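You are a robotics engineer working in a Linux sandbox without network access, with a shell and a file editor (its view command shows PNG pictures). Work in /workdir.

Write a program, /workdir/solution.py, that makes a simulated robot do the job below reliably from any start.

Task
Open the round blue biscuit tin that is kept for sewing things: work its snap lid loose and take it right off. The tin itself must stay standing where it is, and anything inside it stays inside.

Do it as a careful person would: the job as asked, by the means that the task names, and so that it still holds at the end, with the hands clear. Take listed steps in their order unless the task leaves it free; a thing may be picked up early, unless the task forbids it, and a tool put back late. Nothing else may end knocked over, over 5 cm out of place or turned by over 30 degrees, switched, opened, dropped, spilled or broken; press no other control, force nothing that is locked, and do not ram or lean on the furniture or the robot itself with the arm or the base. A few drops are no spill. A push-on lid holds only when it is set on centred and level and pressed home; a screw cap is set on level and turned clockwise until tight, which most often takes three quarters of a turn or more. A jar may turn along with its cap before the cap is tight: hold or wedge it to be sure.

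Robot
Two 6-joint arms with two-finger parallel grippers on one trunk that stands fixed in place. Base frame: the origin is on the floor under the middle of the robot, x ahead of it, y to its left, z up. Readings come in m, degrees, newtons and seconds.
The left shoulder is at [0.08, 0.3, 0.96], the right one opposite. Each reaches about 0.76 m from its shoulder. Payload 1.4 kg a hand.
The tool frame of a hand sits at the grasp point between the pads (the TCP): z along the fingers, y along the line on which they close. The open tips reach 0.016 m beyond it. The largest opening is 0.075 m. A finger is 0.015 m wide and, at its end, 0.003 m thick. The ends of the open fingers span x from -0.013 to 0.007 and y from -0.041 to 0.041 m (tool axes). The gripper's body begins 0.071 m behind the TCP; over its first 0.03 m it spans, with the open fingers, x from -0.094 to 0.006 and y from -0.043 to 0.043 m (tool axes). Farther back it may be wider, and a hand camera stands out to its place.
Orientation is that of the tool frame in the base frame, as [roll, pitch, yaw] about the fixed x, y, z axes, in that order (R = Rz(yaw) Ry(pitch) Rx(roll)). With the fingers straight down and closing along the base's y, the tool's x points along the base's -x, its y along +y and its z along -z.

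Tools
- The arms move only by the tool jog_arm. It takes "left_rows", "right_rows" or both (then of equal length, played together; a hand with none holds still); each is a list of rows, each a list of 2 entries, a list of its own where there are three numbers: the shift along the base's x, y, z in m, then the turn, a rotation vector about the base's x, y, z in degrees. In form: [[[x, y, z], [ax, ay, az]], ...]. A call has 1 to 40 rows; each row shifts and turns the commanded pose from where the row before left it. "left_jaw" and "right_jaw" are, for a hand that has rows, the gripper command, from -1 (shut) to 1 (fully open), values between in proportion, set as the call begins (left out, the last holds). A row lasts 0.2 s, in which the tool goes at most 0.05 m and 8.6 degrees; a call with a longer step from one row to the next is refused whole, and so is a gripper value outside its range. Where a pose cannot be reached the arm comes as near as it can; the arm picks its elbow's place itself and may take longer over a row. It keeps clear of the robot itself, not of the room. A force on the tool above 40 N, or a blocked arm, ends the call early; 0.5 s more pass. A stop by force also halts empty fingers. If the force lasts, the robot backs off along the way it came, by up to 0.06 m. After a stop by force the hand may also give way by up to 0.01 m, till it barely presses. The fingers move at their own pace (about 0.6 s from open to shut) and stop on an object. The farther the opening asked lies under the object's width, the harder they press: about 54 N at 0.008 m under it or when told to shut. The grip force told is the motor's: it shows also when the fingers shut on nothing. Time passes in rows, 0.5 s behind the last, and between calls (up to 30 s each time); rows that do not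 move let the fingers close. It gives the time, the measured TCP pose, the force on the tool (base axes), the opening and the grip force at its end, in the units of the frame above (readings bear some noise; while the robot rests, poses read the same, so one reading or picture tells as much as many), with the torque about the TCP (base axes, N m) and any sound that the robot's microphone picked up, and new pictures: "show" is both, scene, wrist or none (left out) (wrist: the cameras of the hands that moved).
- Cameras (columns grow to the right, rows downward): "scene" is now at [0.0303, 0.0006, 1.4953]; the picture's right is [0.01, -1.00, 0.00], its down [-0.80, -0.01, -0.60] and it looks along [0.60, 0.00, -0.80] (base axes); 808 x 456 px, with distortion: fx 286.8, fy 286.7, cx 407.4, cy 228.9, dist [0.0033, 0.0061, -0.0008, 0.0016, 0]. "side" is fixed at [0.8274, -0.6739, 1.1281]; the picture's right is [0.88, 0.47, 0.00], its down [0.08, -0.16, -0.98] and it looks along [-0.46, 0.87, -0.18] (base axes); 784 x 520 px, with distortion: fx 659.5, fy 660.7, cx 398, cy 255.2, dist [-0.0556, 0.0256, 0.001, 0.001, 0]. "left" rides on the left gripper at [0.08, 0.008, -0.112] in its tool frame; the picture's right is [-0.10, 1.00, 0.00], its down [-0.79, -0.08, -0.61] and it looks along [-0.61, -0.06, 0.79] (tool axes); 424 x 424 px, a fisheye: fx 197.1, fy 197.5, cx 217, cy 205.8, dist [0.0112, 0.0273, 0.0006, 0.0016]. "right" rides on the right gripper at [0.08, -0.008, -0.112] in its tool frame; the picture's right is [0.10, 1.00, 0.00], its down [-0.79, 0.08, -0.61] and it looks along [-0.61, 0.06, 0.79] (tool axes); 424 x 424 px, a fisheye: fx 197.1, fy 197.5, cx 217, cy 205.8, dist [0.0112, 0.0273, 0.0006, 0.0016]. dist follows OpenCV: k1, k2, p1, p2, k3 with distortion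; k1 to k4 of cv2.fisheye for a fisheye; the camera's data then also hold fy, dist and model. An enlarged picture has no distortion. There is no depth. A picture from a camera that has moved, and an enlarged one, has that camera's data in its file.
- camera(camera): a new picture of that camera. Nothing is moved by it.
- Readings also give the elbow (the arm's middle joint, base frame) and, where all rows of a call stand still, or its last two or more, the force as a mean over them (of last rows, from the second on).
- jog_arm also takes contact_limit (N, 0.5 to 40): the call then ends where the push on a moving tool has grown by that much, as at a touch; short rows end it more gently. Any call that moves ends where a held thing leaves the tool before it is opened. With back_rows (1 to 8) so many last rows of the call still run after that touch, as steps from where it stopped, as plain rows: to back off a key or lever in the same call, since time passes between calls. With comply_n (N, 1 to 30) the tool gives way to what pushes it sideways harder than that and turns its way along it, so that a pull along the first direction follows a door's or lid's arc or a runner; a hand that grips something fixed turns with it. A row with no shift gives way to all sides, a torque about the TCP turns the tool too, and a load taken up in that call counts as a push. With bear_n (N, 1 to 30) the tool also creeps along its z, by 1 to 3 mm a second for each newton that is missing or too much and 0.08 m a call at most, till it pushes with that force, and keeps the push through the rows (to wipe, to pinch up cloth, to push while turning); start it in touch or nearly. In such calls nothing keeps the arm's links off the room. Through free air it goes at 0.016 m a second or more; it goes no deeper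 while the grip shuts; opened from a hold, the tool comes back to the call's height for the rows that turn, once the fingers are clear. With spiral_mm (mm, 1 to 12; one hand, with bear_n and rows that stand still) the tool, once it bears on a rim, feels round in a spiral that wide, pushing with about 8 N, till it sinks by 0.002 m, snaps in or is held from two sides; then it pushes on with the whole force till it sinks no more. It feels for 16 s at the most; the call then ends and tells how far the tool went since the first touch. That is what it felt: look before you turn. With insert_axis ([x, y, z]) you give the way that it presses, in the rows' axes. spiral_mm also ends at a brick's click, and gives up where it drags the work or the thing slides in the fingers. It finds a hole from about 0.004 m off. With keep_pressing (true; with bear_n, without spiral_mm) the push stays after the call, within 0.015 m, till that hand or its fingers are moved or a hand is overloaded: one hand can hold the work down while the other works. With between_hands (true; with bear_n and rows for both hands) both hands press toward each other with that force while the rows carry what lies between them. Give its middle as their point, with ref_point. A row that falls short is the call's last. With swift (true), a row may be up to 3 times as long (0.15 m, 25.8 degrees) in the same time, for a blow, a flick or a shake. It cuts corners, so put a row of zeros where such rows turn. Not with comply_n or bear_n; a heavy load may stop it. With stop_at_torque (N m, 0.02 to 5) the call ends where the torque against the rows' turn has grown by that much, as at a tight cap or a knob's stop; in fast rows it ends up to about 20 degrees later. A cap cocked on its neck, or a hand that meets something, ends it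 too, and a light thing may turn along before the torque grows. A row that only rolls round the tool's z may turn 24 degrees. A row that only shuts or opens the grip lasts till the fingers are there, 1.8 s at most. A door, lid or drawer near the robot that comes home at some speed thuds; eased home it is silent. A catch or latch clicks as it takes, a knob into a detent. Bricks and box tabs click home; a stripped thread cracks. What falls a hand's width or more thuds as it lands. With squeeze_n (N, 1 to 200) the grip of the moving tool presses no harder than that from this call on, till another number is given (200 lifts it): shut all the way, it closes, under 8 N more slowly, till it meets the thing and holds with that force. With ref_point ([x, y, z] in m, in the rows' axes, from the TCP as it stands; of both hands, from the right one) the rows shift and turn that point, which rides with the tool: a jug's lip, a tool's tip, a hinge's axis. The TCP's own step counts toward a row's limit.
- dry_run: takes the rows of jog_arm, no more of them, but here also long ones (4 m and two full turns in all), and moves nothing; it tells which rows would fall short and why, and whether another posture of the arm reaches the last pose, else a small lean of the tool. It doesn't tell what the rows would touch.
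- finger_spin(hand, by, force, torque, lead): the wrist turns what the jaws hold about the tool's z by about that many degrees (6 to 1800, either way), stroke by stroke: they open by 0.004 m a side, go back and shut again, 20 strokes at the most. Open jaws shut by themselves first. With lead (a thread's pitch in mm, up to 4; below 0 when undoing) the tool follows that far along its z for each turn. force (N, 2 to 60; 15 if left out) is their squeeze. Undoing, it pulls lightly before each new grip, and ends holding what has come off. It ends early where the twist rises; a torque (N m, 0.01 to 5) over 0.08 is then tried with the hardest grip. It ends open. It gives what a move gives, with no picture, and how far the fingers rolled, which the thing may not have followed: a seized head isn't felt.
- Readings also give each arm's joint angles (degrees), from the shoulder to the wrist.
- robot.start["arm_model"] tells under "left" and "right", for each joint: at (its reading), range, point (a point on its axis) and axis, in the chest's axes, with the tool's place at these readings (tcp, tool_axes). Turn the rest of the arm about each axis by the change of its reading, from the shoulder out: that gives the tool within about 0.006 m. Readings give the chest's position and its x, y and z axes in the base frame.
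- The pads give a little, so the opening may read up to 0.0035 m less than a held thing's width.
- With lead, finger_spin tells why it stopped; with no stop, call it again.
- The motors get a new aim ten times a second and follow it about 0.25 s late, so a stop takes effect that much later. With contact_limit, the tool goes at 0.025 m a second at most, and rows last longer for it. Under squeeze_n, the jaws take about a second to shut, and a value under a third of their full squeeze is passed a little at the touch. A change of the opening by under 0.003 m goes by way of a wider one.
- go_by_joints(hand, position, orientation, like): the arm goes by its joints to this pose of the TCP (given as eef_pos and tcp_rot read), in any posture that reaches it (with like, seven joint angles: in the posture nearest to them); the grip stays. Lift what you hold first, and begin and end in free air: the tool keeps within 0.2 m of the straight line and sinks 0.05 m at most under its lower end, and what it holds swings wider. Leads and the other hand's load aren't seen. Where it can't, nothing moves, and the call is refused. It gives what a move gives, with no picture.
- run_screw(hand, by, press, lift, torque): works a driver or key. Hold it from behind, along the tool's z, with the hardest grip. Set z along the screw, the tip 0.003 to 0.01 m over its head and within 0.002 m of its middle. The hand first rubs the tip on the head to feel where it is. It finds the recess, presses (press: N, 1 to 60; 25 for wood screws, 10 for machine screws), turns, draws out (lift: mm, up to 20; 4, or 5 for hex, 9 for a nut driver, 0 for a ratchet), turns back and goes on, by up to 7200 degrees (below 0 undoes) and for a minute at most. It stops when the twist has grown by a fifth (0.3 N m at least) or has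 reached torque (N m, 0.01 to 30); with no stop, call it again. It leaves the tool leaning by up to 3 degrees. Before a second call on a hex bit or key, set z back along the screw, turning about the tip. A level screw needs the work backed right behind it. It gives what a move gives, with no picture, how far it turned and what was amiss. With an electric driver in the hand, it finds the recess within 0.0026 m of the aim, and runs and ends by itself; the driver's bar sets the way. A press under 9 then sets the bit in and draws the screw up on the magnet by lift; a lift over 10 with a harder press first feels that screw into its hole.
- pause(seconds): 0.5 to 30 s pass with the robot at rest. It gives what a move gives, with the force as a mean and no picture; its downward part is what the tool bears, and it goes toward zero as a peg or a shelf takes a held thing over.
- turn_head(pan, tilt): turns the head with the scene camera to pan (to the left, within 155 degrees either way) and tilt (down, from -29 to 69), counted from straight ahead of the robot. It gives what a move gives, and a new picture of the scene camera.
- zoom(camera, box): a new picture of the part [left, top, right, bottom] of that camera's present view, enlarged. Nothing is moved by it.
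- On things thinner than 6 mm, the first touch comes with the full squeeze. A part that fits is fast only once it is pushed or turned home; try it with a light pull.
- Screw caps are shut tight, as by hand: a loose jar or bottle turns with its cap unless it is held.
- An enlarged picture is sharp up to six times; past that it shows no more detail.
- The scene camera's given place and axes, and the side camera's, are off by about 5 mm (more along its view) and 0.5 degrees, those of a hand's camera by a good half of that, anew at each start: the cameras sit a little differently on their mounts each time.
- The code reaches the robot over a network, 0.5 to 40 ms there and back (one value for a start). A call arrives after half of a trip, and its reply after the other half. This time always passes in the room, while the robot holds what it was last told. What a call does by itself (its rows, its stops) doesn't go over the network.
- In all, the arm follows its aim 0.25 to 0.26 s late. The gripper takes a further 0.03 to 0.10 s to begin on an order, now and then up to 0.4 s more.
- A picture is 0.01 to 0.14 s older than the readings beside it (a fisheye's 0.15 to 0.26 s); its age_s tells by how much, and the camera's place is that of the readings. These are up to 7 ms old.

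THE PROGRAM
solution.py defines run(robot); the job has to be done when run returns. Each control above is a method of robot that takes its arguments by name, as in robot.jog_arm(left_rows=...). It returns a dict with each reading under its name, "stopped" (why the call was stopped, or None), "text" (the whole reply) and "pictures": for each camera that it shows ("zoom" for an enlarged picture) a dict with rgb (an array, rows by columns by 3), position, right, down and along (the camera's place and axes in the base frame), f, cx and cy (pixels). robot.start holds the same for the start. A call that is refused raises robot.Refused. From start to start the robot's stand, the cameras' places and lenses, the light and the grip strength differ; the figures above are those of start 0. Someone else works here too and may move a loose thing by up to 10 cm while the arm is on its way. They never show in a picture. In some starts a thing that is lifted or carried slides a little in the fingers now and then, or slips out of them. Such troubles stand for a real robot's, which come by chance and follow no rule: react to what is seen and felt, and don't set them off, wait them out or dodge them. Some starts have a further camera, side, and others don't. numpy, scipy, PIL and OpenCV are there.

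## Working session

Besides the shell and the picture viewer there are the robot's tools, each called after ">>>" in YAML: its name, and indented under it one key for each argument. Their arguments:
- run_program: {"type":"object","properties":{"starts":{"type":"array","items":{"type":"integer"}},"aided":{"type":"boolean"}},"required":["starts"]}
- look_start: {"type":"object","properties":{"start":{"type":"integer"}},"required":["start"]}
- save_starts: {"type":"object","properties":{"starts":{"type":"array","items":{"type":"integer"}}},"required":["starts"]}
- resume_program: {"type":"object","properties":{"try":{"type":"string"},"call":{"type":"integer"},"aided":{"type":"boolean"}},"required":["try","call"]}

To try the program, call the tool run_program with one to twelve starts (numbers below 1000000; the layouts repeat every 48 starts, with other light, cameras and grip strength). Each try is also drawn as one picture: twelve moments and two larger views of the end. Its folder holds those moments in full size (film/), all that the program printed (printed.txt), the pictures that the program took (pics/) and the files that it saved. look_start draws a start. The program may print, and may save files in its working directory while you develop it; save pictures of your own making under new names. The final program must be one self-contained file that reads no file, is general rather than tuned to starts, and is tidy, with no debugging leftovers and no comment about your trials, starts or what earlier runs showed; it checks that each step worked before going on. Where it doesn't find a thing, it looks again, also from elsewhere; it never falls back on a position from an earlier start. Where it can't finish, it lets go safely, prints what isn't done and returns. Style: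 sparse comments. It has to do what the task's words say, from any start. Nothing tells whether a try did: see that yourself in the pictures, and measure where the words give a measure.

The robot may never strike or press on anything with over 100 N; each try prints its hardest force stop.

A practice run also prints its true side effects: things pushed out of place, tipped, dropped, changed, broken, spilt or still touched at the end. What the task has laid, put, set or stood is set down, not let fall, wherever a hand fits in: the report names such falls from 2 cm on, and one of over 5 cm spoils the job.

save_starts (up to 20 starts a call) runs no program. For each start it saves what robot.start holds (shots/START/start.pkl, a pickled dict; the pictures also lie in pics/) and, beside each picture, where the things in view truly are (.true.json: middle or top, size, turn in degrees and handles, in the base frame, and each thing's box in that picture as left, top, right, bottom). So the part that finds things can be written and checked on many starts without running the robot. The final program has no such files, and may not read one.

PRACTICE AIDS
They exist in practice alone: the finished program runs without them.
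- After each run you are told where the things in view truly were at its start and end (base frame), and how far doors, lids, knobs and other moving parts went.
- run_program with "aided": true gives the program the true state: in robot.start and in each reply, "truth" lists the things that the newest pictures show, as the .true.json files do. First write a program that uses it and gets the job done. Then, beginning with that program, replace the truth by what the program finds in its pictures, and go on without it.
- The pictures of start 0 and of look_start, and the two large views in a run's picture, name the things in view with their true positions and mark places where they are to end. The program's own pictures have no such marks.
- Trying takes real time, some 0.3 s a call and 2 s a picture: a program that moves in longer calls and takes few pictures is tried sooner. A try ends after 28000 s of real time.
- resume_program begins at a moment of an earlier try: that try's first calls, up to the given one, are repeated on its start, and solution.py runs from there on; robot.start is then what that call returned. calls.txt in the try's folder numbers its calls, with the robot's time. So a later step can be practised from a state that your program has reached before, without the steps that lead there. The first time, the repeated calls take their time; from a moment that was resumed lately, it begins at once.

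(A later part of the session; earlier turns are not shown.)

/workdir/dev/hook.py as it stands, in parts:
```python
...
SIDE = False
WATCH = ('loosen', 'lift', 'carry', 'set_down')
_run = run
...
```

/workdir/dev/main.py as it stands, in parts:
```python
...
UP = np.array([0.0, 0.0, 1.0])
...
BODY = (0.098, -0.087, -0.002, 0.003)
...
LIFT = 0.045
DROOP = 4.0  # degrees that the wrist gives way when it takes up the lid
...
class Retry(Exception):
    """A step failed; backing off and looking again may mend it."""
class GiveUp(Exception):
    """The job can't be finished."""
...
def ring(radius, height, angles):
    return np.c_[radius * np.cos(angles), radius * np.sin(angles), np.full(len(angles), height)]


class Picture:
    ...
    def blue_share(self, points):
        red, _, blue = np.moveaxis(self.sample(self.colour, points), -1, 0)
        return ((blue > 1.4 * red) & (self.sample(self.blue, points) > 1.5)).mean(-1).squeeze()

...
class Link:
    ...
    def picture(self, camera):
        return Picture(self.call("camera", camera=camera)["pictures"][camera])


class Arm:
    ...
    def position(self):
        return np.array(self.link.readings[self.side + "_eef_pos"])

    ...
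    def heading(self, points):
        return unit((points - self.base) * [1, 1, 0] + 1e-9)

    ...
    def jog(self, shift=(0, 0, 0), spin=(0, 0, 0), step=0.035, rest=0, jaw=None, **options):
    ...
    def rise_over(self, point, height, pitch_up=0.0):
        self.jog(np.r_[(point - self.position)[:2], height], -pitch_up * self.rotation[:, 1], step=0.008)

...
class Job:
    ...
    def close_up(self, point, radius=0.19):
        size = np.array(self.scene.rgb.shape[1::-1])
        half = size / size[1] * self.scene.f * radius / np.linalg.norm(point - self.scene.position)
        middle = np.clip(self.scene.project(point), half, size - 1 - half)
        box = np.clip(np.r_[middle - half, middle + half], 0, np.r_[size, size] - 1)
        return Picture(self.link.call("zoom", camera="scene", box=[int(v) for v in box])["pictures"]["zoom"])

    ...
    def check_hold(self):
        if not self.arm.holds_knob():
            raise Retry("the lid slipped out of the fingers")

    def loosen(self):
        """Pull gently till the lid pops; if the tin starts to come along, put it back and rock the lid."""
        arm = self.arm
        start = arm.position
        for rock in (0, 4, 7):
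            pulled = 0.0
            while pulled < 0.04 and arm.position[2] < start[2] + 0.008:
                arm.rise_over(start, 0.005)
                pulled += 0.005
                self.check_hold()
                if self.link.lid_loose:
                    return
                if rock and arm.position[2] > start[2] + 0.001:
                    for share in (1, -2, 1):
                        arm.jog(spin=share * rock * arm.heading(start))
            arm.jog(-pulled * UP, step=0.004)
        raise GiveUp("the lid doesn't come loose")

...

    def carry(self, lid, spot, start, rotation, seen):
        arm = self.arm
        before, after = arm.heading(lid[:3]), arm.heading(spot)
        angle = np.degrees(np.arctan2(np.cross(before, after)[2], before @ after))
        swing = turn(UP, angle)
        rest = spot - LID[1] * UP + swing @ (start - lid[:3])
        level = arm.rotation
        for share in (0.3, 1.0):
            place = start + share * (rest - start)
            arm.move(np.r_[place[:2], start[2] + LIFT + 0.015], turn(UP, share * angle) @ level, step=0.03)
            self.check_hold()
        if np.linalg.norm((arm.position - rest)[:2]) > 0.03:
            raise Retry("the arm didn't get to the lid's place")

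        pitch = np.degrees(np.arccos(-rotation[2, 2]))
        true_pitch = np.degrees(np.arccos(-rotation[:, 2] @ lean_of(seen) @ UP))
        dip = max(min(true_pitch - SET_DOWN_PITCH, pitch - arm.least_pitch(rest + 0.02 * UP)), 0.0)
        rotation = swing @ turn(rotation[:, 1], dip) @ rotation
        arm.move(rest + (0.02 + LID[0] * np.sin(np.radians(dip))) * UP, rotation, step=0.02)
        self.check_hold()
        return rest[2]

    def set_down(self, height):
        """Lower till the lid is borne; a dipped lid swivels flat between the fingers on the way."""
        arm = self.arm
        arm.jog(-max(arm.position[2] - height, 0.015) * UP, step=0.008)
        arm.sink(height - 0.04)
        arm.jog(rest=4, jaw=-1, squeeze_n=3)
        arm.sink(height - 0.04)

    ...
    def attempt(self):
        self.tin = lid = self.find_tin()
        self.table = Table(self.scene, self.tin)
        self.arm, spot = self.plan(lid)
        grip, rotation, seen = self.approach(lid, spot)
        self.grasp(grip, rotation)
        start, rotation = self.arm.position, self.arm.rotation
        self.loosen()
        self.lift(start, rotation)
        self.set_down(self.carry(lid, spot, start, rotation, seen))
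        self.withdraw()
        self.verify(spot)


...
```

```bash
cd /workdir; for s in 3 6; do sed -n '/loosen/,$p' runs/011_start$s/trace.txt | cut -c1-150 | grep -v withdraw | awk '/ lid \[/{printf " |%s\n",$0;next}{printf "\n%s",$0}' | sed 's/  */ /g; s/F \[[^]]*\]//' | grep . ; done
```

```text
 20.8 loosen l [0. 0. 0.005] -> [0.722, 0.0329, 0.8963] p67.5 e48  o 0.0193 | lid [0.714, 0.035, 0.888] 0 [0.871, 0.905] tin [0.714, 0.035, 0.842] 0
 21.8 loosen l [0. 0. 0.005] -> [0.7218, 0.0324, 0.8964] p67.3 e48  o 0.0193 | lid [0.714, 0.035, 0.888] 0 [0.871, 0.905] tin [0.714, 0.035, 0.842] 0
 22.7 loosen l [0.0002 0.0005 0.005 ] -> [0.7213, 0.0332, 0.8963] p66.8 e47  o 0.0193 heard: snap | lid [0.713, 0.035, 0.888] 0 [0.87, 0.905] tin [0.714, 0.035, 0.842] 0
 23.7 loosen l [ 0.0007 -0.0003 0.005 ] -> [0.7209, 0.0335, 0.8975] p66.4 e46  o 0.0193 heard: pop | lid [0.713, 0.036, 0.888] 1 [0.87, 0.906] tin [0.713, 0.035, 0.842] 0
 24.8 lift l [ 0.0011 -0.0006 0.007 ] -> [0.721, 0.0348, 0.9001] p66.2 e46  o 0.0193 | lid [0.712, 0.036, 0.89] 1 [0.872, 0.909] tin [0.713, 0.035, 0.842] 0
 25.8 lift l [ 0.001 -0.0019 0.007 ] -> [0.7204, 0.0331, 0.8998] p66.2 e46  o 0.0193 | lid [0.712, 0.036, 0.89] 1 [0.872, 0.909] tin [0.713, 0.036, 0.842] 0
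 26.8 lift l [ 0.0016 -0.0002 0.007 ] -> [0.7204, 0.0335, 0.9] p66.7 e47  o 0.0193 | lid [0.712, 0.036, 0.89] 0 [0.872, 0.907] tin [0.713, 0.036, 0.842] 0
 27.7 lift l [ 0.0016 -0.0006 0.007 ] -> [0.7206, 0.0331, 0.9009] p66.7 e47  o 0.0193 | lid [0.712, 0.036, 0.891] 0 [0.873, 0.908] tin [0.713, 0.036, 0.842] 0
 28.7 lift l [ 0.0014 -0.0002 0.007 ] -> [0.721, 0.0333, 0.9062] p66.2 e45  o 0.0193 | lid [0.712, 0.036, 0.896] 1 [0.878, 0.915] tin [0.713, 0.036, 0.842] 0
 29.7 lift l [ 0.001 -0.0004 0.007 ] -> [0.7215, 0.0328, 0.9169] p66.0 e42  o 0.0193 | lid [0.714, 0.035, 0.908] 1 [0.889, 0.927] tin [0.713, 0.036, 0.842] 0
 30.9 lift l [0.0005 0.0001 0.015 ] -> [0.722, 0.0332, 0.9278] p65.7 e38  o 0.0193 | lid [0.714, 0.035, 0.919] 1 [0.899, 0.939] tin [0.713, 0.036, 0.842] 0
 32.0 lift l [ 0. -0.0003 0.0132] -> [0.7224, 0.0331, 0.9408] p65.7 e35  o 0.0193 | lid [0.714, 0.035, 0.931] 1 [0.911, 0.951] tin [0.713, 0.036, 0.842] 0
 33.5 carry l [-0.0015 0.0712 0.0152] -> [0.7207, 0.1002, 0.9572] p65.7 e51  o 0.0193 | lid [0.712, 0.1, 0.947] 2 [0.927, 0.968] tin [0.713, 0.036, 0.842] 0
 35.5 carry l [-0.0023 0.1709 -0.0012] -> [0.7188, 0.2722, 0.9581] p65.6 e68  o 0.0193 | lid [0.71, 0.272, 0.95] 1 [0.929, 0.97] tin [0.713, 0.036, 0.842] 0
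 37.2 carry l [-0.0004 -0.0011 -0.0962] -> [0.7155, 0.2724, 0.8791] p53.7 e58  o 0.0193 | lid [0.705, 0.272, 0.872] 13 [0.825, 0.919] tin [0.713, 0.036, 0.842] 0
 39.4 set_down l [ 0. 0. -0.0541] -> [0.7236, 0.2717, 0.8421] p56.1 e61  o 0.0193 | lid [0.713, 0.272, 0.835] 11 [0.794, 0.877] tin [0.713, 0.036, 0.842] 0
 40.4 set_down l [ 0. 0. -0.003] -> [0.7252, 0.2715, 0.8414] p56.6 e61  o 0.0193 | lid [0.715, 0.272, 0.835] 10 [0.794, 0.875] tin [0.713, 0.036, 0.842] 0
 41.4 set_down l [ 0. 0. -0.003] -> [0.7263, 0.2714, 0.8406] p56.9 e62  o 0.0193 | lid [0.716, 0.272, 0.834] 10 [0.794, 0.873] tin [0.713, 0.036, 0.842] 0
 42.3 set_down l [ 0. 0. -0.003] -> [0.7267, 0.2712, 0.8402] p57.1 e62  o 0.0193 | lid [0.717, 0.272, 0.833] 10 [0.795, 0.872] tin [0.713, 0.036, 0.842] 0
 43.7 set_down l [0. 0. 0.] -> [0.7268, 0.2712, 0.8401] p57.1 e62  o 0.0201 | lid [0.717, 0.272, 0.833] 10 [0.795, 0.872] tin [0.713, 0.036, 0.842] 0
 44.7 set_down l [ 0. 0. -0.003] -> [0.7285, 0.2711, 0.8386] p57.5 e62  o 0.0202 | lid [0.718, 0.272, 0.831] 8 [0.795, 0.867] tin [0.713, 0.036, 0.842] 0
 45.6 set_down l [ 0. 0. -0.003] -> [0.7291, 0.2712, 0.8371] p57.6 e62  o 0.0202 | lid [0.719, 0.272, 0.83] 8 [0.796, 0.864] tin [0.713, 0.036, 0.842] 0
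 46.6 set_down l [ 0. 0. -0.003] -> [0.7302, 0.2714, 0.8352] p57.9 e62  o 0.0202 | lid [0.72, 0.272, 0.828] 6 [0.797, 0.859] tin [0.713, 0.036, 0.842] 0
 47.6 set_down l [ 0. 0. -0.003] -> [0.731, 0.2715, 0.8335] p58.2 e62  o 0.0202 | lid [0.721, 0.272, 0.826] 5 [0.797, 0.854] tin [0.713, 0.036, 0.842] 0
 48.6 set_down l [ 0. 0. -0.003] -> [0.7314, 0.2714, 0.8316] p58.4 e62  o 0.0202 | lid [0.722, 0.272, 0.824] 4 [0.798, 0.85] tin [0.713, 0.036, 0.842] 0
 49.5 set_down l [ 0. 0. -0.003] -> [0.7324, 0.271, 0.8296] p58.6 e62  o 0.0205 | lid [0.723, 0.272, 0.822] 3 [0.799, 0.844] tin [0.713, 0.036, 0.842] 0
 51.0 set_down l [ 0. 0. -0.003] -> [0.7325, 0.2709, 0.8265] p58.7 e62  o 0.0205 | lid [0.723, 0.272, 0.818] 0 [0.8, 0.836] tin [0.713, 0.036, 0.842] 0
 52.0 set_down l [ 0. 0. -0.003] -> [0.733, 0.271, 0.8259] p58.9 e62  o 0.0205 | lid [0.724, 0.272, 0.817] 0 [0.8, 0.834] tin [0.713, 0.036, 0.842] 0
 53.0 set_down l [ 0. 0. -0.003] -> [0.7344, 0.2709, 0.8254] p59.3 e62  o 0.0205 | lid [0.725, 0.271, 0.817] 0 [0.8, 0.834] tin [0.713, 0.036, 0.842] 0
 53.9 set_down l [ 0. 0. -0.003] -> [0.7351, 0.2707, 0.825] p59.6 e62  o 0.0202 | lid [0.725, 0.271, 0.817] 0 [0.8, 0.834] tin [0.713, 0.036, 0.842] 0
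 fit f=839 1 [0.7274 0.2759 0.8093] [ 0.2 -0.4] sup 0.99 ('true', [0.725, 0.269, 0.817], 0, [0.713, 0.036, 0.842])
Done: the lid is off and lies beside the tin.
 20.1 loosen l [0. 0. 0.005] -> [0.6713, -0.0787, 0.9164] p73.9 e54  o 0.0198 | lid [0.678, -0.071, 0.888] 0 [0.871, 0.905] tin [0.678, -0.071, 0.842] 0
 21.1 loosen l [ 0. -0.0002 0.005 ] -> [0.6713, -0.0789, 0.917] p73.9 e54  o 0.0198 | lid [0.678, -0.071, 0.888] 0 [0.871, 0.905] tin [0.678, -0.071, 0.842] 0
 22.2 loosen l [0. 0. 0.005] -> [0.6709, -0.0771, 0.9165] p73.0 e53  o 0.0198 heard: pop | lid [0.677, -0.071, 0.888] 0 [0.87, 0.905] tin [0.678, -0.071, 0.842] 0
 23.2 lift l [ 0.0004 -0.0018 0.007 ] -> [0.67, -0.0789, 0.9173] p72.9 e53  o 0.0198 | lid [0.677, -0.071, 0.888] 0 [0.87, 0.905] tin [0.678, -0.071, 0.842] 0
 24.1 lift l [0.0013 0. 0.007 ] -> [0.6707, -0.0785, 0.9172] p73.3 e53  o 0.0198 heard: snap | lid [0.678, -0.071, 0.888] 0 [0.871, 0.904] tin [0.678, -0.071, 0.842] 0
 25.1 lift l [ 0.0006 -0.0004 0.007 ] -> [0.6709, -0.0788, 0.9185] p73.7 e54  o 0.0198 | lid [0.678, -0.071, 0.888] 0 [0.871, 0.905] tin [0.678, -0.071, 0.842] 0
 26.1 lift l [ 0.0004 -0.0001 0.007 ] -> [0.671, -0.0785, 0.9188] p73.8 e54  o 0.0198 | lid [0.678, -0.071, 0.888] 0 [0.871, 0.905] tin [0.678, -0.071, 0.842] 0
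 27.1 lift l [ 0.0003 -0.0004 0.007 ] -> [0.6706, -0.079, 0.919] p73.8 e54  o 0.0198 | lid [0.678, -0.071, 0.888] 0 [0.871, 0.905] tin [0.678, -0.071, 0.842] 0
 28.0 lift l [0.0007 0.0001 0.007 ] -> [0.6703, -0.0773, 0.9201] p73.2 e54  o 0.0198 | lid [0.677, -0.07, 0.888] 0 [0.871, 0.905] tin [0.677, -0.07, 0.842] 0
 29.0 lift l [ 0.001 -0.0016 0.007 ] -> [0.669, -0.078, 0.9306] p72.5 e52  o 0.0198 heard: pop | lid [0.676, -0.07, 0.9] 1 [0.882, 0.918] tin [0.677, -0.07, 0.842] 0
 29.9 lift l [ 0.0023 -0.0009 0.007 ] -> [0.673, -0.08, 0.9532] p73.9 e48  o 0.0198 | lid [0.68, -0.073, 0.923] 1 [0.904, 0.942] tin [0.677, -0.07, 0.842] 0
 31.1 lift l [-0.0017 0.0011 0.008 ] -> [0.6721, -0.0788, 0.9514] p73.1 e48  o 0.0198 | lid [0.679, -0.071, 0.921] 0 [0.904, 0.937] tin [0.677, -0.07, 0.842] 0
 32.3 lift l [-0.0008 -0.0001 0.0098] -> [0.6707, -0.0786, 0.9555] p72.4 e47  o 0.0198 | lid [0.677, -0.071, 0.925] 1 [0.906, 0.943] tin [0.677, -0.07, 0.842] 0
 33.2 lift l [ 0.0006 -0.0003 0.0057] -> [0.671, -0.0783, 0.963] p72.5 e46  o 0.0198 | lid [0.677, -0.071, 0.932] 1 [0.914, 0.95] tin [0.677, -0.07, 0.842] 0
 34.7 carry l [-0.0095 0.0676 0.0132] -> [0.6615, -0.0144, 0.9788] p72.4 e66  o 0.0198 | lid [0.667, -0.01, 0.949] 1 [0.93, 0.967] tin [0.677, -0.07, 0.842] 0
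 36.7 carry l [-0.0227 0.163 -0.0026] -> [0.6382, 0.1484, 0.9798] p72.7 e97  o 0.0198 | lid [0.643, 0.151, 0.951] 0 [0.934, 0.969] tin [0.677, -0.07, 0.842] 0
 38.4 carry l [ 0.0006 0.0002 -0.0939] -> [0.635, 0.1501, 0.9013] p58.9 e91  o 0.0198 | lid [0.634, 0.155, 0.877] 14 [0.831, 0.922] tin [0.677, -0.07, 0.842] 0
 40.8 set_down l [ 0. 0. -0.0561] -> [0.6435, 0.1482, 0.861] p60.9 e93  o 0.0198 | lid [0.644, 0.153, 0.837] 12 [0.796, 0.878] tin [0.677, -0.07, 0.842] 0
 41.8 set_down l [ 0. 0. -0.003] -> [0.6445, 0.1476, 0.8608] p61.2 e93  o 0.0198 | lid [0.645, 0.152, 0.836] 11 [0.796, 0.877] tin [0.677, -0.07, 0.842] 0
 42.7 set_down l [ 0. 0. -0.003] -> [0.6457, 0.1476, 0.86] p61.7 e93  o 0.0198 | lid [0.646, 0.152, 0.835] 11 [0.796, 0.875] tin [0.677, -0.07, 0.842] 0
 43.7 set_down l [ 0. 0. -0.003] -> [0.6471, 0.1473, 0.859] p62.1 e93  o 0.0198 | lid [0.648, 0.152, 0.835] 10 [0.796, 0.873] tin [0.677, -0.07, 0.842] 0
 45.1 set_down l [0. 0. 0.] -> [0.647, 0.1472, 0.8589] p62.1 e93  o 0.0209 | lid [0.648, 0.152, 0.834] 10 [0.797, 0.872] tin [0.677, -0.07, 0.842] 0
 46.5 set_down l [ 0. 0. -0.003] -> [0.6464, 0.1471, 0.8542] p61.8 e93  o 0.021 | lid [0.647, 0.152, 0.829] 7 [0.798, 0.861] tin [0.677, -0.07, 0.842] 0
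 47.5 set_down l [ 0. 0. -0.003] -> [0.645, 0.1473, 0.8475] p61.2 e93  o 0.0212 | lid [0.646, 0.152, 0.821] 2 [0.799, 0.843] tin [0.677, -0.07, 0.842] 0
 48.5 set_down l [ 0. 0. -0.003] -> [0.6448, 0.1475, 0.8448] p60.9 e93  o 0.0212 | lid [0.646, 0.152, 0.818] 1 [0.8, 0.836] tin [0.677, -0.07, 0.842] 0
 49.4 set_down l [ 0. 0. -0.003] -> [0.6446, 0.1473, 0.8435] p61.1 e93  o 0.021 | lid [0.646, 0.152, 0.817] 0 [0.8, 0.834] tin [0.677, -0.07, 0.842] 0
 50.4 set_down l [ 0. 0. -0.003] -> [0.6462, 0.1471, 0.8431] p61.6 e93  o 0.021 | lid [0.648, 0.151, 0.817] 0 [0.8, 0.834] tin [0.677, -0.07, 0.842] 0
 51.4 set_down l [ 0. 0. -0.003] -> [0.6475, 0.1468, 0.8432] p62.1 e93  o 0.021 | lid [0.649, 0.151, 0.817] 0 [0.8, 0.834] tin [0.677, -0.07, 0.842] 0
 fit f=803 1 [0.6559 0.1525 0.8048] [ 0.3 -0.5] sup 0.97 ('true', [0.649, 0.151, 0.817], 0, [0.677, -0.07, 0.842])
Done: the lid is off and lies beside the tin.
```

```bash
cd /workdir && grep -E "loosen|lift" runs/011_start6/trace.txt | sed 's/.*F /F /' | tr '\n' ';'; python3 - <<'E'
s=open('dev/main.py').read()
a=s.index('    def loosen(self'); b=s.index('    def carry(self')
s=s[:a]+'''    def loosen(self, start):
        """Pull gently till the lid rises; if the tin comes along, put it back and rock the lid as well."""
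        arm = self.arm
        for rock in (0, 3, 6):
            for pulled in np.arange(0.006, 0.09, 0.006):
                arm.rise_over(start, 0.006)
                self.check_hold()
                if arm.position[2] > start[2] + 0.009:
                    if self.link.lid_loose or self.tin_stands(self.close_up(self.tin[:3]), 0.005):
                        return
                    break
                if rock and pulled > 0.015 and not self.link.lid_loose:
                    for share in (1, -2, 1):
                        arm.jog(spin=share * rock * arm.heading(start))
            arm.jog(-pulled * UP, step=0.004)
        raise GiveUp("the lid doesn't come loose")

    def tin_stands(self, picture, slack=0.018):
        facing = np.arctan2(*(picture.position - self.tin[:3])[1::-1])
        foot = self.tin[:3] + ring(BODY[0], BODY[1] + slack, facing + np.linspace(-1, 1, 40))
        return picture.blue_share(foot) > 0.5

    def lift(self, start):
        arm = self.arm
        for step in range(10):
            missing = start[2] + LIFT - arm.position[2]
            if missing < 0.003 and step > 2:
                break
            arm.rise_over(start, np.clip(missing, 0.003, 0.013), DROOP / 3 * (step < 3))
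            self.check_hold()
        if arm.position[2] < start[2] + LIFT - 0.01 or not self.tin_stands(self.close_up(self.tin[:3])):
            self.set_down(start[2])
            raise Retry("the lid didn't come clear of the tin")

'''+s[b:]
s=s.replace("        self.loosen()\n        self.lift(start, rotation)\n","        self.loosen(start)\n        self.lift(start)\n")
open('dev/main.py','w').write(s)
h=open('dev/hook.py').read()
h=h.replace("WATCH = ('loosen', 'lift', 'carry', 'set_down')","WATCH = ()")
open('dev/hook.py','w').write(h)
E
cat dev/main.py dev/hook.py > solution.py
```

```text
F [-5.3, 3.2, 0.7] o 0.0198 ;F [-1.3, 1.5, 0.6] o 0.0198 ;F [-10.8, 7.6, -0.5] o 0.0198 heard: pop ;F [-1.8, 0.6, -0.2] o 0.0198 ;F [-2.0, 0.6, -0.4] o 0.0198 heard: snap ;F [9.8, -6.4, -1.5] o 0.0198 ;F [8.8, -5.3, -2.2] o 0.0198 ;F [0.6, -0.7, -3.2] o 0.0198 ;F [8.2, -4.1, -5.8] o 0.0198 ;F [-8.0, 4.3, -3.0] o 0.0198 heard: pop ;F [-9.4, 6.3, -2.5] o 0.0198 ;F [1.3, -0.6, -3.2] o 0.0198 ;F [-1.8, 0.8, -2.4] o 0.0198 ;F [-2.7, 1.6, -2.9] o 0.0198 ;
```

>>> run_program:
  starts: [7,8,9,10,11,12,13,14,15,16,17,18]
  aided: true

```text
start 7: the program ran to its end; ended at 49 s after 43 calls; force stops 0; side effects: none; picture: runs/012_start7/film.png
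truly, at the start (base frame, m): biscuit tin middle [0.643, -0.035, 0.842], turned -45.0 degrees; clothes brush middle [0.378, 0.173, 0.816], turned -33.0 degrees; curved ruler middle [0.708, 0.461, 0.801], turned -52.0 degrees; lid middle [0.643, -0.035, 0.888], turned -45.0 degrees
truly, at the end (base frame, m): biscuit tin middle [0.642, -0.036, 0.842], turned -45.0 degrees; clothes brush middle [0.378, 0.173, 0.816], turned -33.0 degrees; lid middle [0.627, 0.188, 0.817], turned -26.0 degrees; pattern weight middle [0.653, -0.075, 0.823], turned -45.0 degrees; pattern weight middle [0.603, -0.025, 0.823], turned -45.0 degrees; curved ruler middle [0.708, 0.461, 0.801], turned -52.0 degrees; pattern weight middle [0.67, -0.008, 0.823], turned -45.0 degrees
Done: the lid is off and lies beside the tin.

start 8: the program ran to its end; ended at 60 s after 53 calls; force stops 0; side effects: none; picture: runs/012_start8/film.png
truly, at the start (base frame, m): biscuit tin middle [0.714, 0.035, 0.842], turned -45.0 degrees; clothes brush middle [0.449, 0.244, 0.816], turned -33.0 degrees; lid middle [0.714, 0.035, 0.888], turned -45.0 degrees; curved ruler middle [0.778, 0.532, 0.801], turned -52.0 degrees
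truly, at the end (base frame, m): biscuit tin middle [0.712, 0.035, 0.842], turned -45.0 degrees; clothes brush middle [0.449, 0.244, 0.816], turned -33.0 degrees; lid middle [0.724, 0.262, 0.817], turned -27.0 degrees; pattern weight middle [0.673, 0.046, 0.823], turned -45.0 degrees; pattern weight middle [0.722, -0.003, 0.823], turned -45.0 degrees
Done: the lid is off and lies beside the tin.

start 9: the program ran to its end; ended at 56 s after 48 calls; force stops 0; side effects: none; picture: runs/012_start9/film.png
truly, at the start (base frame, m): biscuit tin middle [0.679, 0.0, 0.842], turned -45.0 degrees; clothes brush middle [0.414, 0.209, 0.816], turned -33.0 degrees; curved ruler middle [0.743, 0.497, 0.801], turned -52.0 degrees; lid middle [0.679, 0.0, 0.888], turned -45.0 degrees
truly, at the end (base frame, m): biscuit tin middle [0.676, 0.001, 0.842], turned -45.0 degrees; clothes brush middle [0.414, 0.209, 0.816], turned -33.0 degrees; lid middle [0.687, 0.232, 0.817], turned -26.0 degrees; pattern weight middle [0.687, -0.038, 0.823], turned -45.0 degrees; pattern weight middle [0.638, 0.011, 0.823], turned -45.0 degrees; curved ruler middle [0.743, 0.497, 0.801], turned -52.0 degrees; pattern weight middle [0.705, 0.029, 0.823], turned -45.0 degrees
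Done: the lid is off and lies beside the tin.

start 10: the program ran to its end; ended at 46 s after 41 calls; force stops 0; side effects: none; picture: runs/012_start10/film.png
truly, at the start (base frame, m): biscuit tin middle [0.608, 0.0, 0.842], turned -45.0 degrees; clothes brush middle [0.343, 0.209, 0.816], turned -33.0 degrees; curved ruler middle [0.672, 0.497, 0.801], turned -52.0 degrees; lid middle [0.608, 0.0, 0.888], turned -45.0 degrees
truly, at the end (base frame, m): biscuit tin middle [0.608, 0.001, 0.842], turned -45.0 degrees; clothes brush middle [0.343, 0.209, 0.816], turned -33.0 degrees; lid middle [0.646, 0.235, 0.817], turned -21.0 degrees; pattern weight middle [0.619, -0.038, 0.823], turned -45.0 degrees; curved ruler middle [0.672, 0.497, 0.801], turned -52.0 degrees; pattern weight middle [0.569, 0.012, 0.823], turned -45.0 degrees; pattern weight middle [0.637, 0.029, 0.823], turned -45.0 degrees
Done: the lid is off and lies beside the tin.

start 11: the program ran to its end; ended at 59 s after 50 calls; force stops 0; side effects: none; picture: runs/012_start11/film.png
truly, at the start (base frame, m): biscuit tin middle [0.679, -0.071, 0.842], turned -45.0 degrees; clothes brush middle [0.414, 0.138, 0.816], turned -33.0 degrees; curved ruler middle [0.743, 0.426, 0.801], turned -52.0 degrees; lid middle [0.679, -0.071, 0.888], turned -45.0 degrees
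truly, at the end (base frame, m): biscuit tin middle [0.675, -0.07, 0.842], turned -45.0 degrees; clothes brush middle [0.414, 0.138, 0.816], turned -33.0 degrees; pattern weight middle [0.636, -0.059, 0.823], turned -45.0 degrees; lid middle [0.651, 0.154, 0.817], turned -29.0 degrees; pattern weight middle [0.686, -0.109, 0.823], turned -45.0 degrees; curved ruler middle [0.743, 0.426, 0.801], turned -52.0 degrees; pattern weight middle [0.704, -0.041, 0.823], turned -45.0 degrees
Done: the lid is off and lies beside the tin.

start 12: the program ran to its end; ended at 168 s after 146 calls; force stops 0; side effects: none; picture: runs/012_start12/film.png
truly, at the start (base frame, m): biscuit tin middle [0.643, -0.035, 0.842], turned -45.0 degrees; clothes brush middle [0.378, 0.173, 0.816], turned -33.0 degrees; curved ruler middle [0.708, 0.461, 0.801], turned -52.0 degrees; lid middle [0.643, -0.035, 0.888], turned -45.0 degrees
truly, at the end (base frame, m): biscuit tin middle [0.642, -0.036, 0.842], turned -45.0 degrees; clothes brush middle [0.378, 0.173, 0.816], turned -33.0 degrees; lid middle [0.604, 0.251, 0.818], turned -121.0 degrees; pattern weight middle [0.653, -0.075, 0.823], turned -45.0 degrees; pattern weight middle [0.603, -0.026, 0.823], turned -45.0 degrees; curved ruler middle [0.707, 0.463, 0.801], turned -52.0 degrees; pattern weight middle [0.67, -0.008, 0.823], turned -45.0 degrees
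Looking again: the lid slipped out of the fingers.
Looking again: the closed tin is not to be seen.
Looking again: the closed tin is not to be seen.
Looking again: the closed tin is not to be seen.
Looking again: no arm reaches both the knob and a free place for the lid.
Looking again: no arm reaches both the knob and a free place for the lid.
Not done: the lid has not been taken off and laid down.

start 13: the program ran to its end; ended at 52 s after 44 calls; force stops 0; side effects: none; picture: runs/012_start13/film.png
truly, at the start (base frame, m): biscuit tin middle [0.714, 0.035, 0.842], turned -45.0 degrees; clothes brush middle [0.449, 0.244, 0.816], turned -33.0 degrees; lid middle [0.714, 0.035, 0.888], turned -45.0 degrees; curved ruler middle [0.778, 0.532, 0.801], turned -52.0 degrees
truly, at the end (base frame, m): biscuit tin middle [0.713, 0.036, 0.842], turned -45.0 degrees; clothes brush middle [0.449, 0.244, 0.816], turned -33.0 degrees; lid middle [0.722, 0.27, 0.817], turned -30.0 degrees; pattern weight middle [0.674, 0.046, 0.823], turned -45.0 degrees; pattern weight middle [0.723, -0.003, 0.823], turned -45.0 degrees
Done: the lid is off and lies beside the tin.

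start 14: the program ran to its end; ended at 52 s after 44 calls; force stops 0; side effects: none; picture: runs/012_start14/film.png
truly, at the start (base frame, m): biscuit tin middle [0.679, 0.0, 0.842], turned -45.0 degrees; clothes brush middle [0.414, 0.209, 0.816], turned -33.0 degrees; curved ruler middle [0.743, 0.497, 0.801], turned -52.0 degrees; lid middle [0.679, 0.0, 0.888], turned -45.0 degrees
truly, at the end (base frame, m): biscuit tin middle [0.676, 0.001, 0.842], turned -45.0 degrees; clothes brush middle [0.414, 0.209, 0.816], turned -33.0 degrees; lid middle [0.685, 0.237, 0.817], turned -26.0 degrees; pattern weight middle [0.687, -0.038, 0.823], turned -45.0 degrees; pattern weight middle [0.637, 0.011, 0.823], turned -45.0 degrees; curved ruler middle [0.743, 0.497, 0.801], turned -52.0 degrees
Done: the lid is off and lies beside the tin.

start 15: the program ran to its end; ended at 143 s after 115 calls; force stops 0; side effects: none; picture: runs/012_start15/film.png
truly, at the start (base frame, m): biscuit tin middle [0.608, 0.0, 0.842], turned -45.0 degrees; clothes brush middle [0.343, 0.209, 0.816], turned -33.0 degrees; curved ruler middle [0.672, 0.497, 0.801], turned -52.0 degrees; lid middle [0.608, 0.0, 0.888], turned -45.0 degrees
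truly, at the end (base frame, m): biscuit tin middle [0.605, -0.002, 0.842], turned -45.0 degrees; clothes brush middle [0.343, 0.209, 0.816], turned -33.0 degrees; lid middle [0.605, -0.002, 0.888], turned -45.0 degrees; curved ruler middle [0.672, 0.497, 0.801], turned -52.0 degrees
Looking again: the fingers missed the knob.
Looking again: the fingers missed the knob.
Looking again: the fingers missed the knob.
Looking again: the fingers missed the knob.
Looking again: the fingers missed the knob.
Looking again: the fingers missed the knob.
Not done: the lid has not been taken off and laid down.

start 16: the program ran to its end; ended at 56 s after 47 calls; force stops 0; side effects: none; picture: runs/012_start16/film.png
truly, at the start (base frame, m): biscuit tin middle [0.679, -0.071, 0.842], turned -45.0 degrees; clothes brush middle [0.414, 0.138, 0.816], turned -33.0 degrees; curved ruler middle [0.743, 0.426, 0.801], turned -52.0 degrees; lid middle [0.679, -0.071, 0.888], turned -45.0 degrees
truly, at the end (base frame, m): biscuit tin middle [0.676, -0.071, 0.842], turned -45.0 degrees; clothes brush middle [0.414, 0.138, 0.816], turned -33.0 degrees; pattern weight middle [0.638, -0.06, 0.823], turned -45.0 degrees; lid middle [0.642, 0.149, 0.817], turned -26.0 degrees; pattern weight middle [0.687, -0.11, 0.823], turned -45.0 degrees; curved ruler middle [0.743, 0.426, 0.801], turned -52.0 degrees; pattern weight middle [0.705, -0.043, 0.823], turned -45.0 degrees
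Done: the lid is off and lies beside the tin.

start 17: the program ran to its end; ended at 50 s after 43 calls; force stops 0; side effects: none; picture: runs/012_start17/film.png
truly, at the start (base frame, m): biscuit tin middle [0.643, -0.035, 0.842], turned -45.0 degrees; clothes brush middle [0.378, 0.173, 0.816], turned -33.0 degrees; curved ruler middle [0.708, 0.461, 0.801], turned -52.0 degrees; lid middle [0.643, -0.035, 0.888], turned -45.0 degrees
truly, at the end (base frame, m): biscuit tin middle [0.642, -0.035, 0.842], turned -45.0 degrees; clothes brush middle [0.378, 0.173, 0.816], turned -33.0 degrees; lid middle [0.62, 0.197, 0.817], turned -26.0 degrees; pattern weight middle [0.653, -0.074, 0.823], turned -45.0 degrees; pattern weight middle [0.603, -0.024, 0.823], turned -45.0 degrees; curved ruler middle [0.708, 0.461, 0.801], turned -52.0 degrees; pattern weight middle [0.67, -0.007, 0.823], turned -45.0 degrees
Done: the lid is off and lies beside the tin.

start 18: the program ran to its end; ended at 54 s after 45 calls; force stops 0; side effects: none; picture: runs/012_start18/film.png
truly, at the start (base frame, m): biscuit tin middle [0.714, 0.035, 0.842], turned -45.0 degrees; clothes brush middle [0.449, 0.244, 0.816], turned -33.0 degrees; lid middle [0.714, 0.035, 0.888], turned -45.0 degrees; curved ruler middle [0.778, 0.532, 0.801], turned -52.0 degrees
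truly, at the end (base frame, m): biscuit tin middle [0.712, 0.036, 0.842], turned -45.0 degrees; clothes brush middle [0.449, 0.244, 0.816], turned -33.0 degrees; lid middle [0.72, 0.263, 0.817], turned -26.0 degrees; pattern weight middle [0.673, 0.047, 0.823], turned -45.0 degrees; pattern weight middle [0.722, -0.003, 0.823], turned -45.0 degrees
Done: the lid is off and lies beside the tin.
```

```bash
cd /workdir; sed 's/  */ /g' runs/012_start12/trace.txt | sed -n '/loosen/,/Looking/p' | cut -c1-260 | head -24; echo; sed 's/  */ /g' runs/012_start15/trace.txt | cut -c1-170 | head -22; grep "grasp" runs/012_start15/trace.txt | grep "0. 0. 0." | cut -c1-150
```

```text
 19.9 loosen l [0. 0. 0.006] -> [0.6519, -0.0433, 0.9058] p60.8 e53 F [-4.4, 2.8, -0.1] o 0.0188 
 20.8 loosen l [0.0001 0. 0.006 ] -> [0.6512, -0.0428, 0.9056] p60.3 e52 F [-6.3, 4.1, -2.3] o 0.0188 heard: pop 
 21.7 loosen l [ 0.0008 -0.0005 0.006 ] -> [0.6506, -0.0426, 0.9064] p59.7 e51 F [-7.2, 4.5, -2.1] o 0.0188 heard: snap 
 22.6 loosen l [ 0.0014 -0.0007 0.006 ] -> [0.6513, -0.0421, 0.9096] p59.1 e49 F [-14.3, 8.2, -3.6] o 0.0188 heard: pop 
 23.6 loosen l [ 0.0007 -0.0012 0.006 ] -> [0.6511, -0.0429, 0.9174] p58.8 e47 F [-8.1, 5.5, -2.1] o 0.0188 
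 24.7 lift l [ 0.0009 -0.0004 0.013 ] -> [0.6511, -0.0428, 0.9189] p58.9 e47 F [8.9, -4.7, -0.7] o 0.0188 
 26.0 lift l [ 0.0009 -0.0005 0.013 ] -> [0.6505, -0.0425, 0.9209] p59.2 e48 F [-7.8, 4.6, -4.2] o 0.0188 
 27.1 lift l [ 0.0015 -0.0008 0.013 ] -> [0.6501, -0.0429, 0.929] p59.3 e46 F [-6.6, 5.0, -3.8] o 0.0188 
 28.2 lift l [ 0.0019 -0.0004 0.013 ] -> [0.6521, -0.0436, 0.9499] p60.1 e42 F [-7.1, 4.8, -3.8] o 0.0181 
 29.6 carry l [-0.0101 0.0698 0.0156] -> [0.6406, 0.0218, 0.9647] p59.8 e64 F [8.8, -4.7, -0.2] o 0.0181 
 31.7 carry l [-0.022 0.1666 0.0008] -> [0.6222, 0.1825, 0.9805] p62.1 e92 F [-4.1, 1.1, -1.6] o 0.0 stopped in row 7 (left hand): the held thing left the tool; the commanded pose is now the measured one
Looking again: the lid slipped out of the fingers.

 fit f=307 2 [0.6123 0.0028 0.873 ] [ 0. -0.] sup 0.96 ('true', [0.608, 0.0, 0.888], 0, [0.608, 0.0, 0.842])
 fit f=1043 2 [0.6095 0.0016 0.8749] [ 0. -0.] sup 0.91 ('true', [0.608, 0.0, 0.888], 0, [0.608, 0.0, 0.842])
 plan left [0.6145 0.2316 0.7879] 45.0
 3.4 approach l [0. 0. 0.1014] -> [0.3965, 0.2999, 0.9909] p0.8 e71 F [-4.5, -0.8, -3.1] o 0.0559 
 6.3 approach l [ 0.1163 -0.2458 0.004 ] -> [0.5117, 0.055, 1.0058] p45.6 e81 F [-0.7, 1.4, 1.3] o 0.0559 
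 fit f=197 2 [ 0.6129 -0.003 0.875 ] [-0.4 1.6] sup 0.97 ('true', [0.608, 0.0, 0.888], 0, [0.608, 0.0, 0.842])
 8.8 approach l [ 0.067 -0.0365 -0.0773] -> [0.5764, 0.0181, 0.9256] p45.1 e68 F [-6.0, 3.8, -1.1] o 0.0559 
 fit f=1043 2 [0.6097 0.0015 0.8744] [ 0. -0.] sup 0.63 ('true', [0.608, 0.0, 0.888], 0, [0.608, 0.0, 0.842])
 fit f=197 2 [ 0.6151 -0.0025 0.8806] [-0.4 1.6] sup 0.88 ('true', [0.608, 0.0, 0.888], 0, [0.608, 0.0, 0.842])
 grip [ 0.6138 -0.0007 0.8976]
 10.6 grasp l [ 0.0374 -0.0188 -0. ] -> [0.6153, -0.0018, 0.9261] p46.3 e46 F [-8.2, 5.2, -0.6] o 0.0559 
 11.9 grasp l [-0.0015 0.0011 -0.0135] -> [0.6152, -0.0011, 0.9106] p46.1 e49 F [5.0, -3.6, 2.8] o 0.0559 
 13.0 grasp l [-0.0014 0.0004 -0.008 ] -> [0.616, -0.0022, 0.9031] p46.7 e51 F [5.5, -2.6, 2.9] o 0.0559 
 13.9 grasp l [ 0. 0. -0.003] -> [0.6176, -0.003, 0.9028] p47.3 e52 F [5.5, -2.2, 1.7] o 0.0559 
 14.9 grasp l [ 0. 0. -0.003] -> [0.6194, -0.0044, 0.9024] p47.9 e52 F [3.4, -2.2, 1.9] o 0.0559 
 15.8 grasp l [ 0. 0. -0.003] -> [0.6208, -0.0046, 0.9025] p48.5 e53 F [6.4, -3.9, 3.3] o 0.0559 
 17.9 grasp l [0. 0. 0.] -> [0.6231, -0.0045, 0.9056] p49.2 e53 F [1.1, -0.5, 0.8] o 0.0002 
Looking again: the fingers missed the knob.
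 19.6 withdraw l [0. 0. 0.] -> [0.6206, -0.0036, 0.9024] p48.5 e54 F [1.0, -2.0, 2.9] o 0.056 
 21.3 withdraw l [-0.0062 0.0033 0.07 ] -> [0.6075, 0.0032, 0.9486] p45.0 e42 F [1.7, -1.4, -3.1] o 0.056 
 22.6 withdraw l [-0.0527 0.0286 0.0463] -> [0.5576, 0.0313, 1.0016] p45.7 e62 F [5.8, -2.1, 1.1] o 0.056 
 25.2 withdraw l [-0.1612 0.2684 -0.0067] -> [0.3958, 0.2986, 1.0015] p0.3 e69 F [3.6, -0.1, 1.5] o 0.056 
   17.9 grasp     l [0. 0. 0.] -> [0.6231, -0.0045, 0.9056] p49.2 e53 F [1.1, -0.5, 0.8] o 0.0002 
   41.8 grasp     l [0. 0. 0.] -> [0.6221, -0.0043, 0.9062] p49.2 e53 F [5.0, -2.7, 1.4] o 0.0 
   65.0 grasp     l [0. 0. 0.] -> [0.6211, -0.0043, 0.9067] p48.6 e52 F [5.4, -3.2, 1.3] o 0.0001 
   88.5 grasp     l [0. 0. 0.] -> [0.6224, -0.004, 0.9057] p48.7 e52 F [3.1, -1.0, 0.2] o 0.0 
  112.1 grasp     l [0. 0. 0.] -> [0.6222, -0.0052, 0.9051] p49.6 e54 F [3.5, -2.0, 1.8] o 0.0002 
  135.7 grasp     l [0. 0. 0.] -> [0.6207, -0.006, 0.9059] p49.1 e53 F [6.1, -4.0, 2.6] o 0.0 
```

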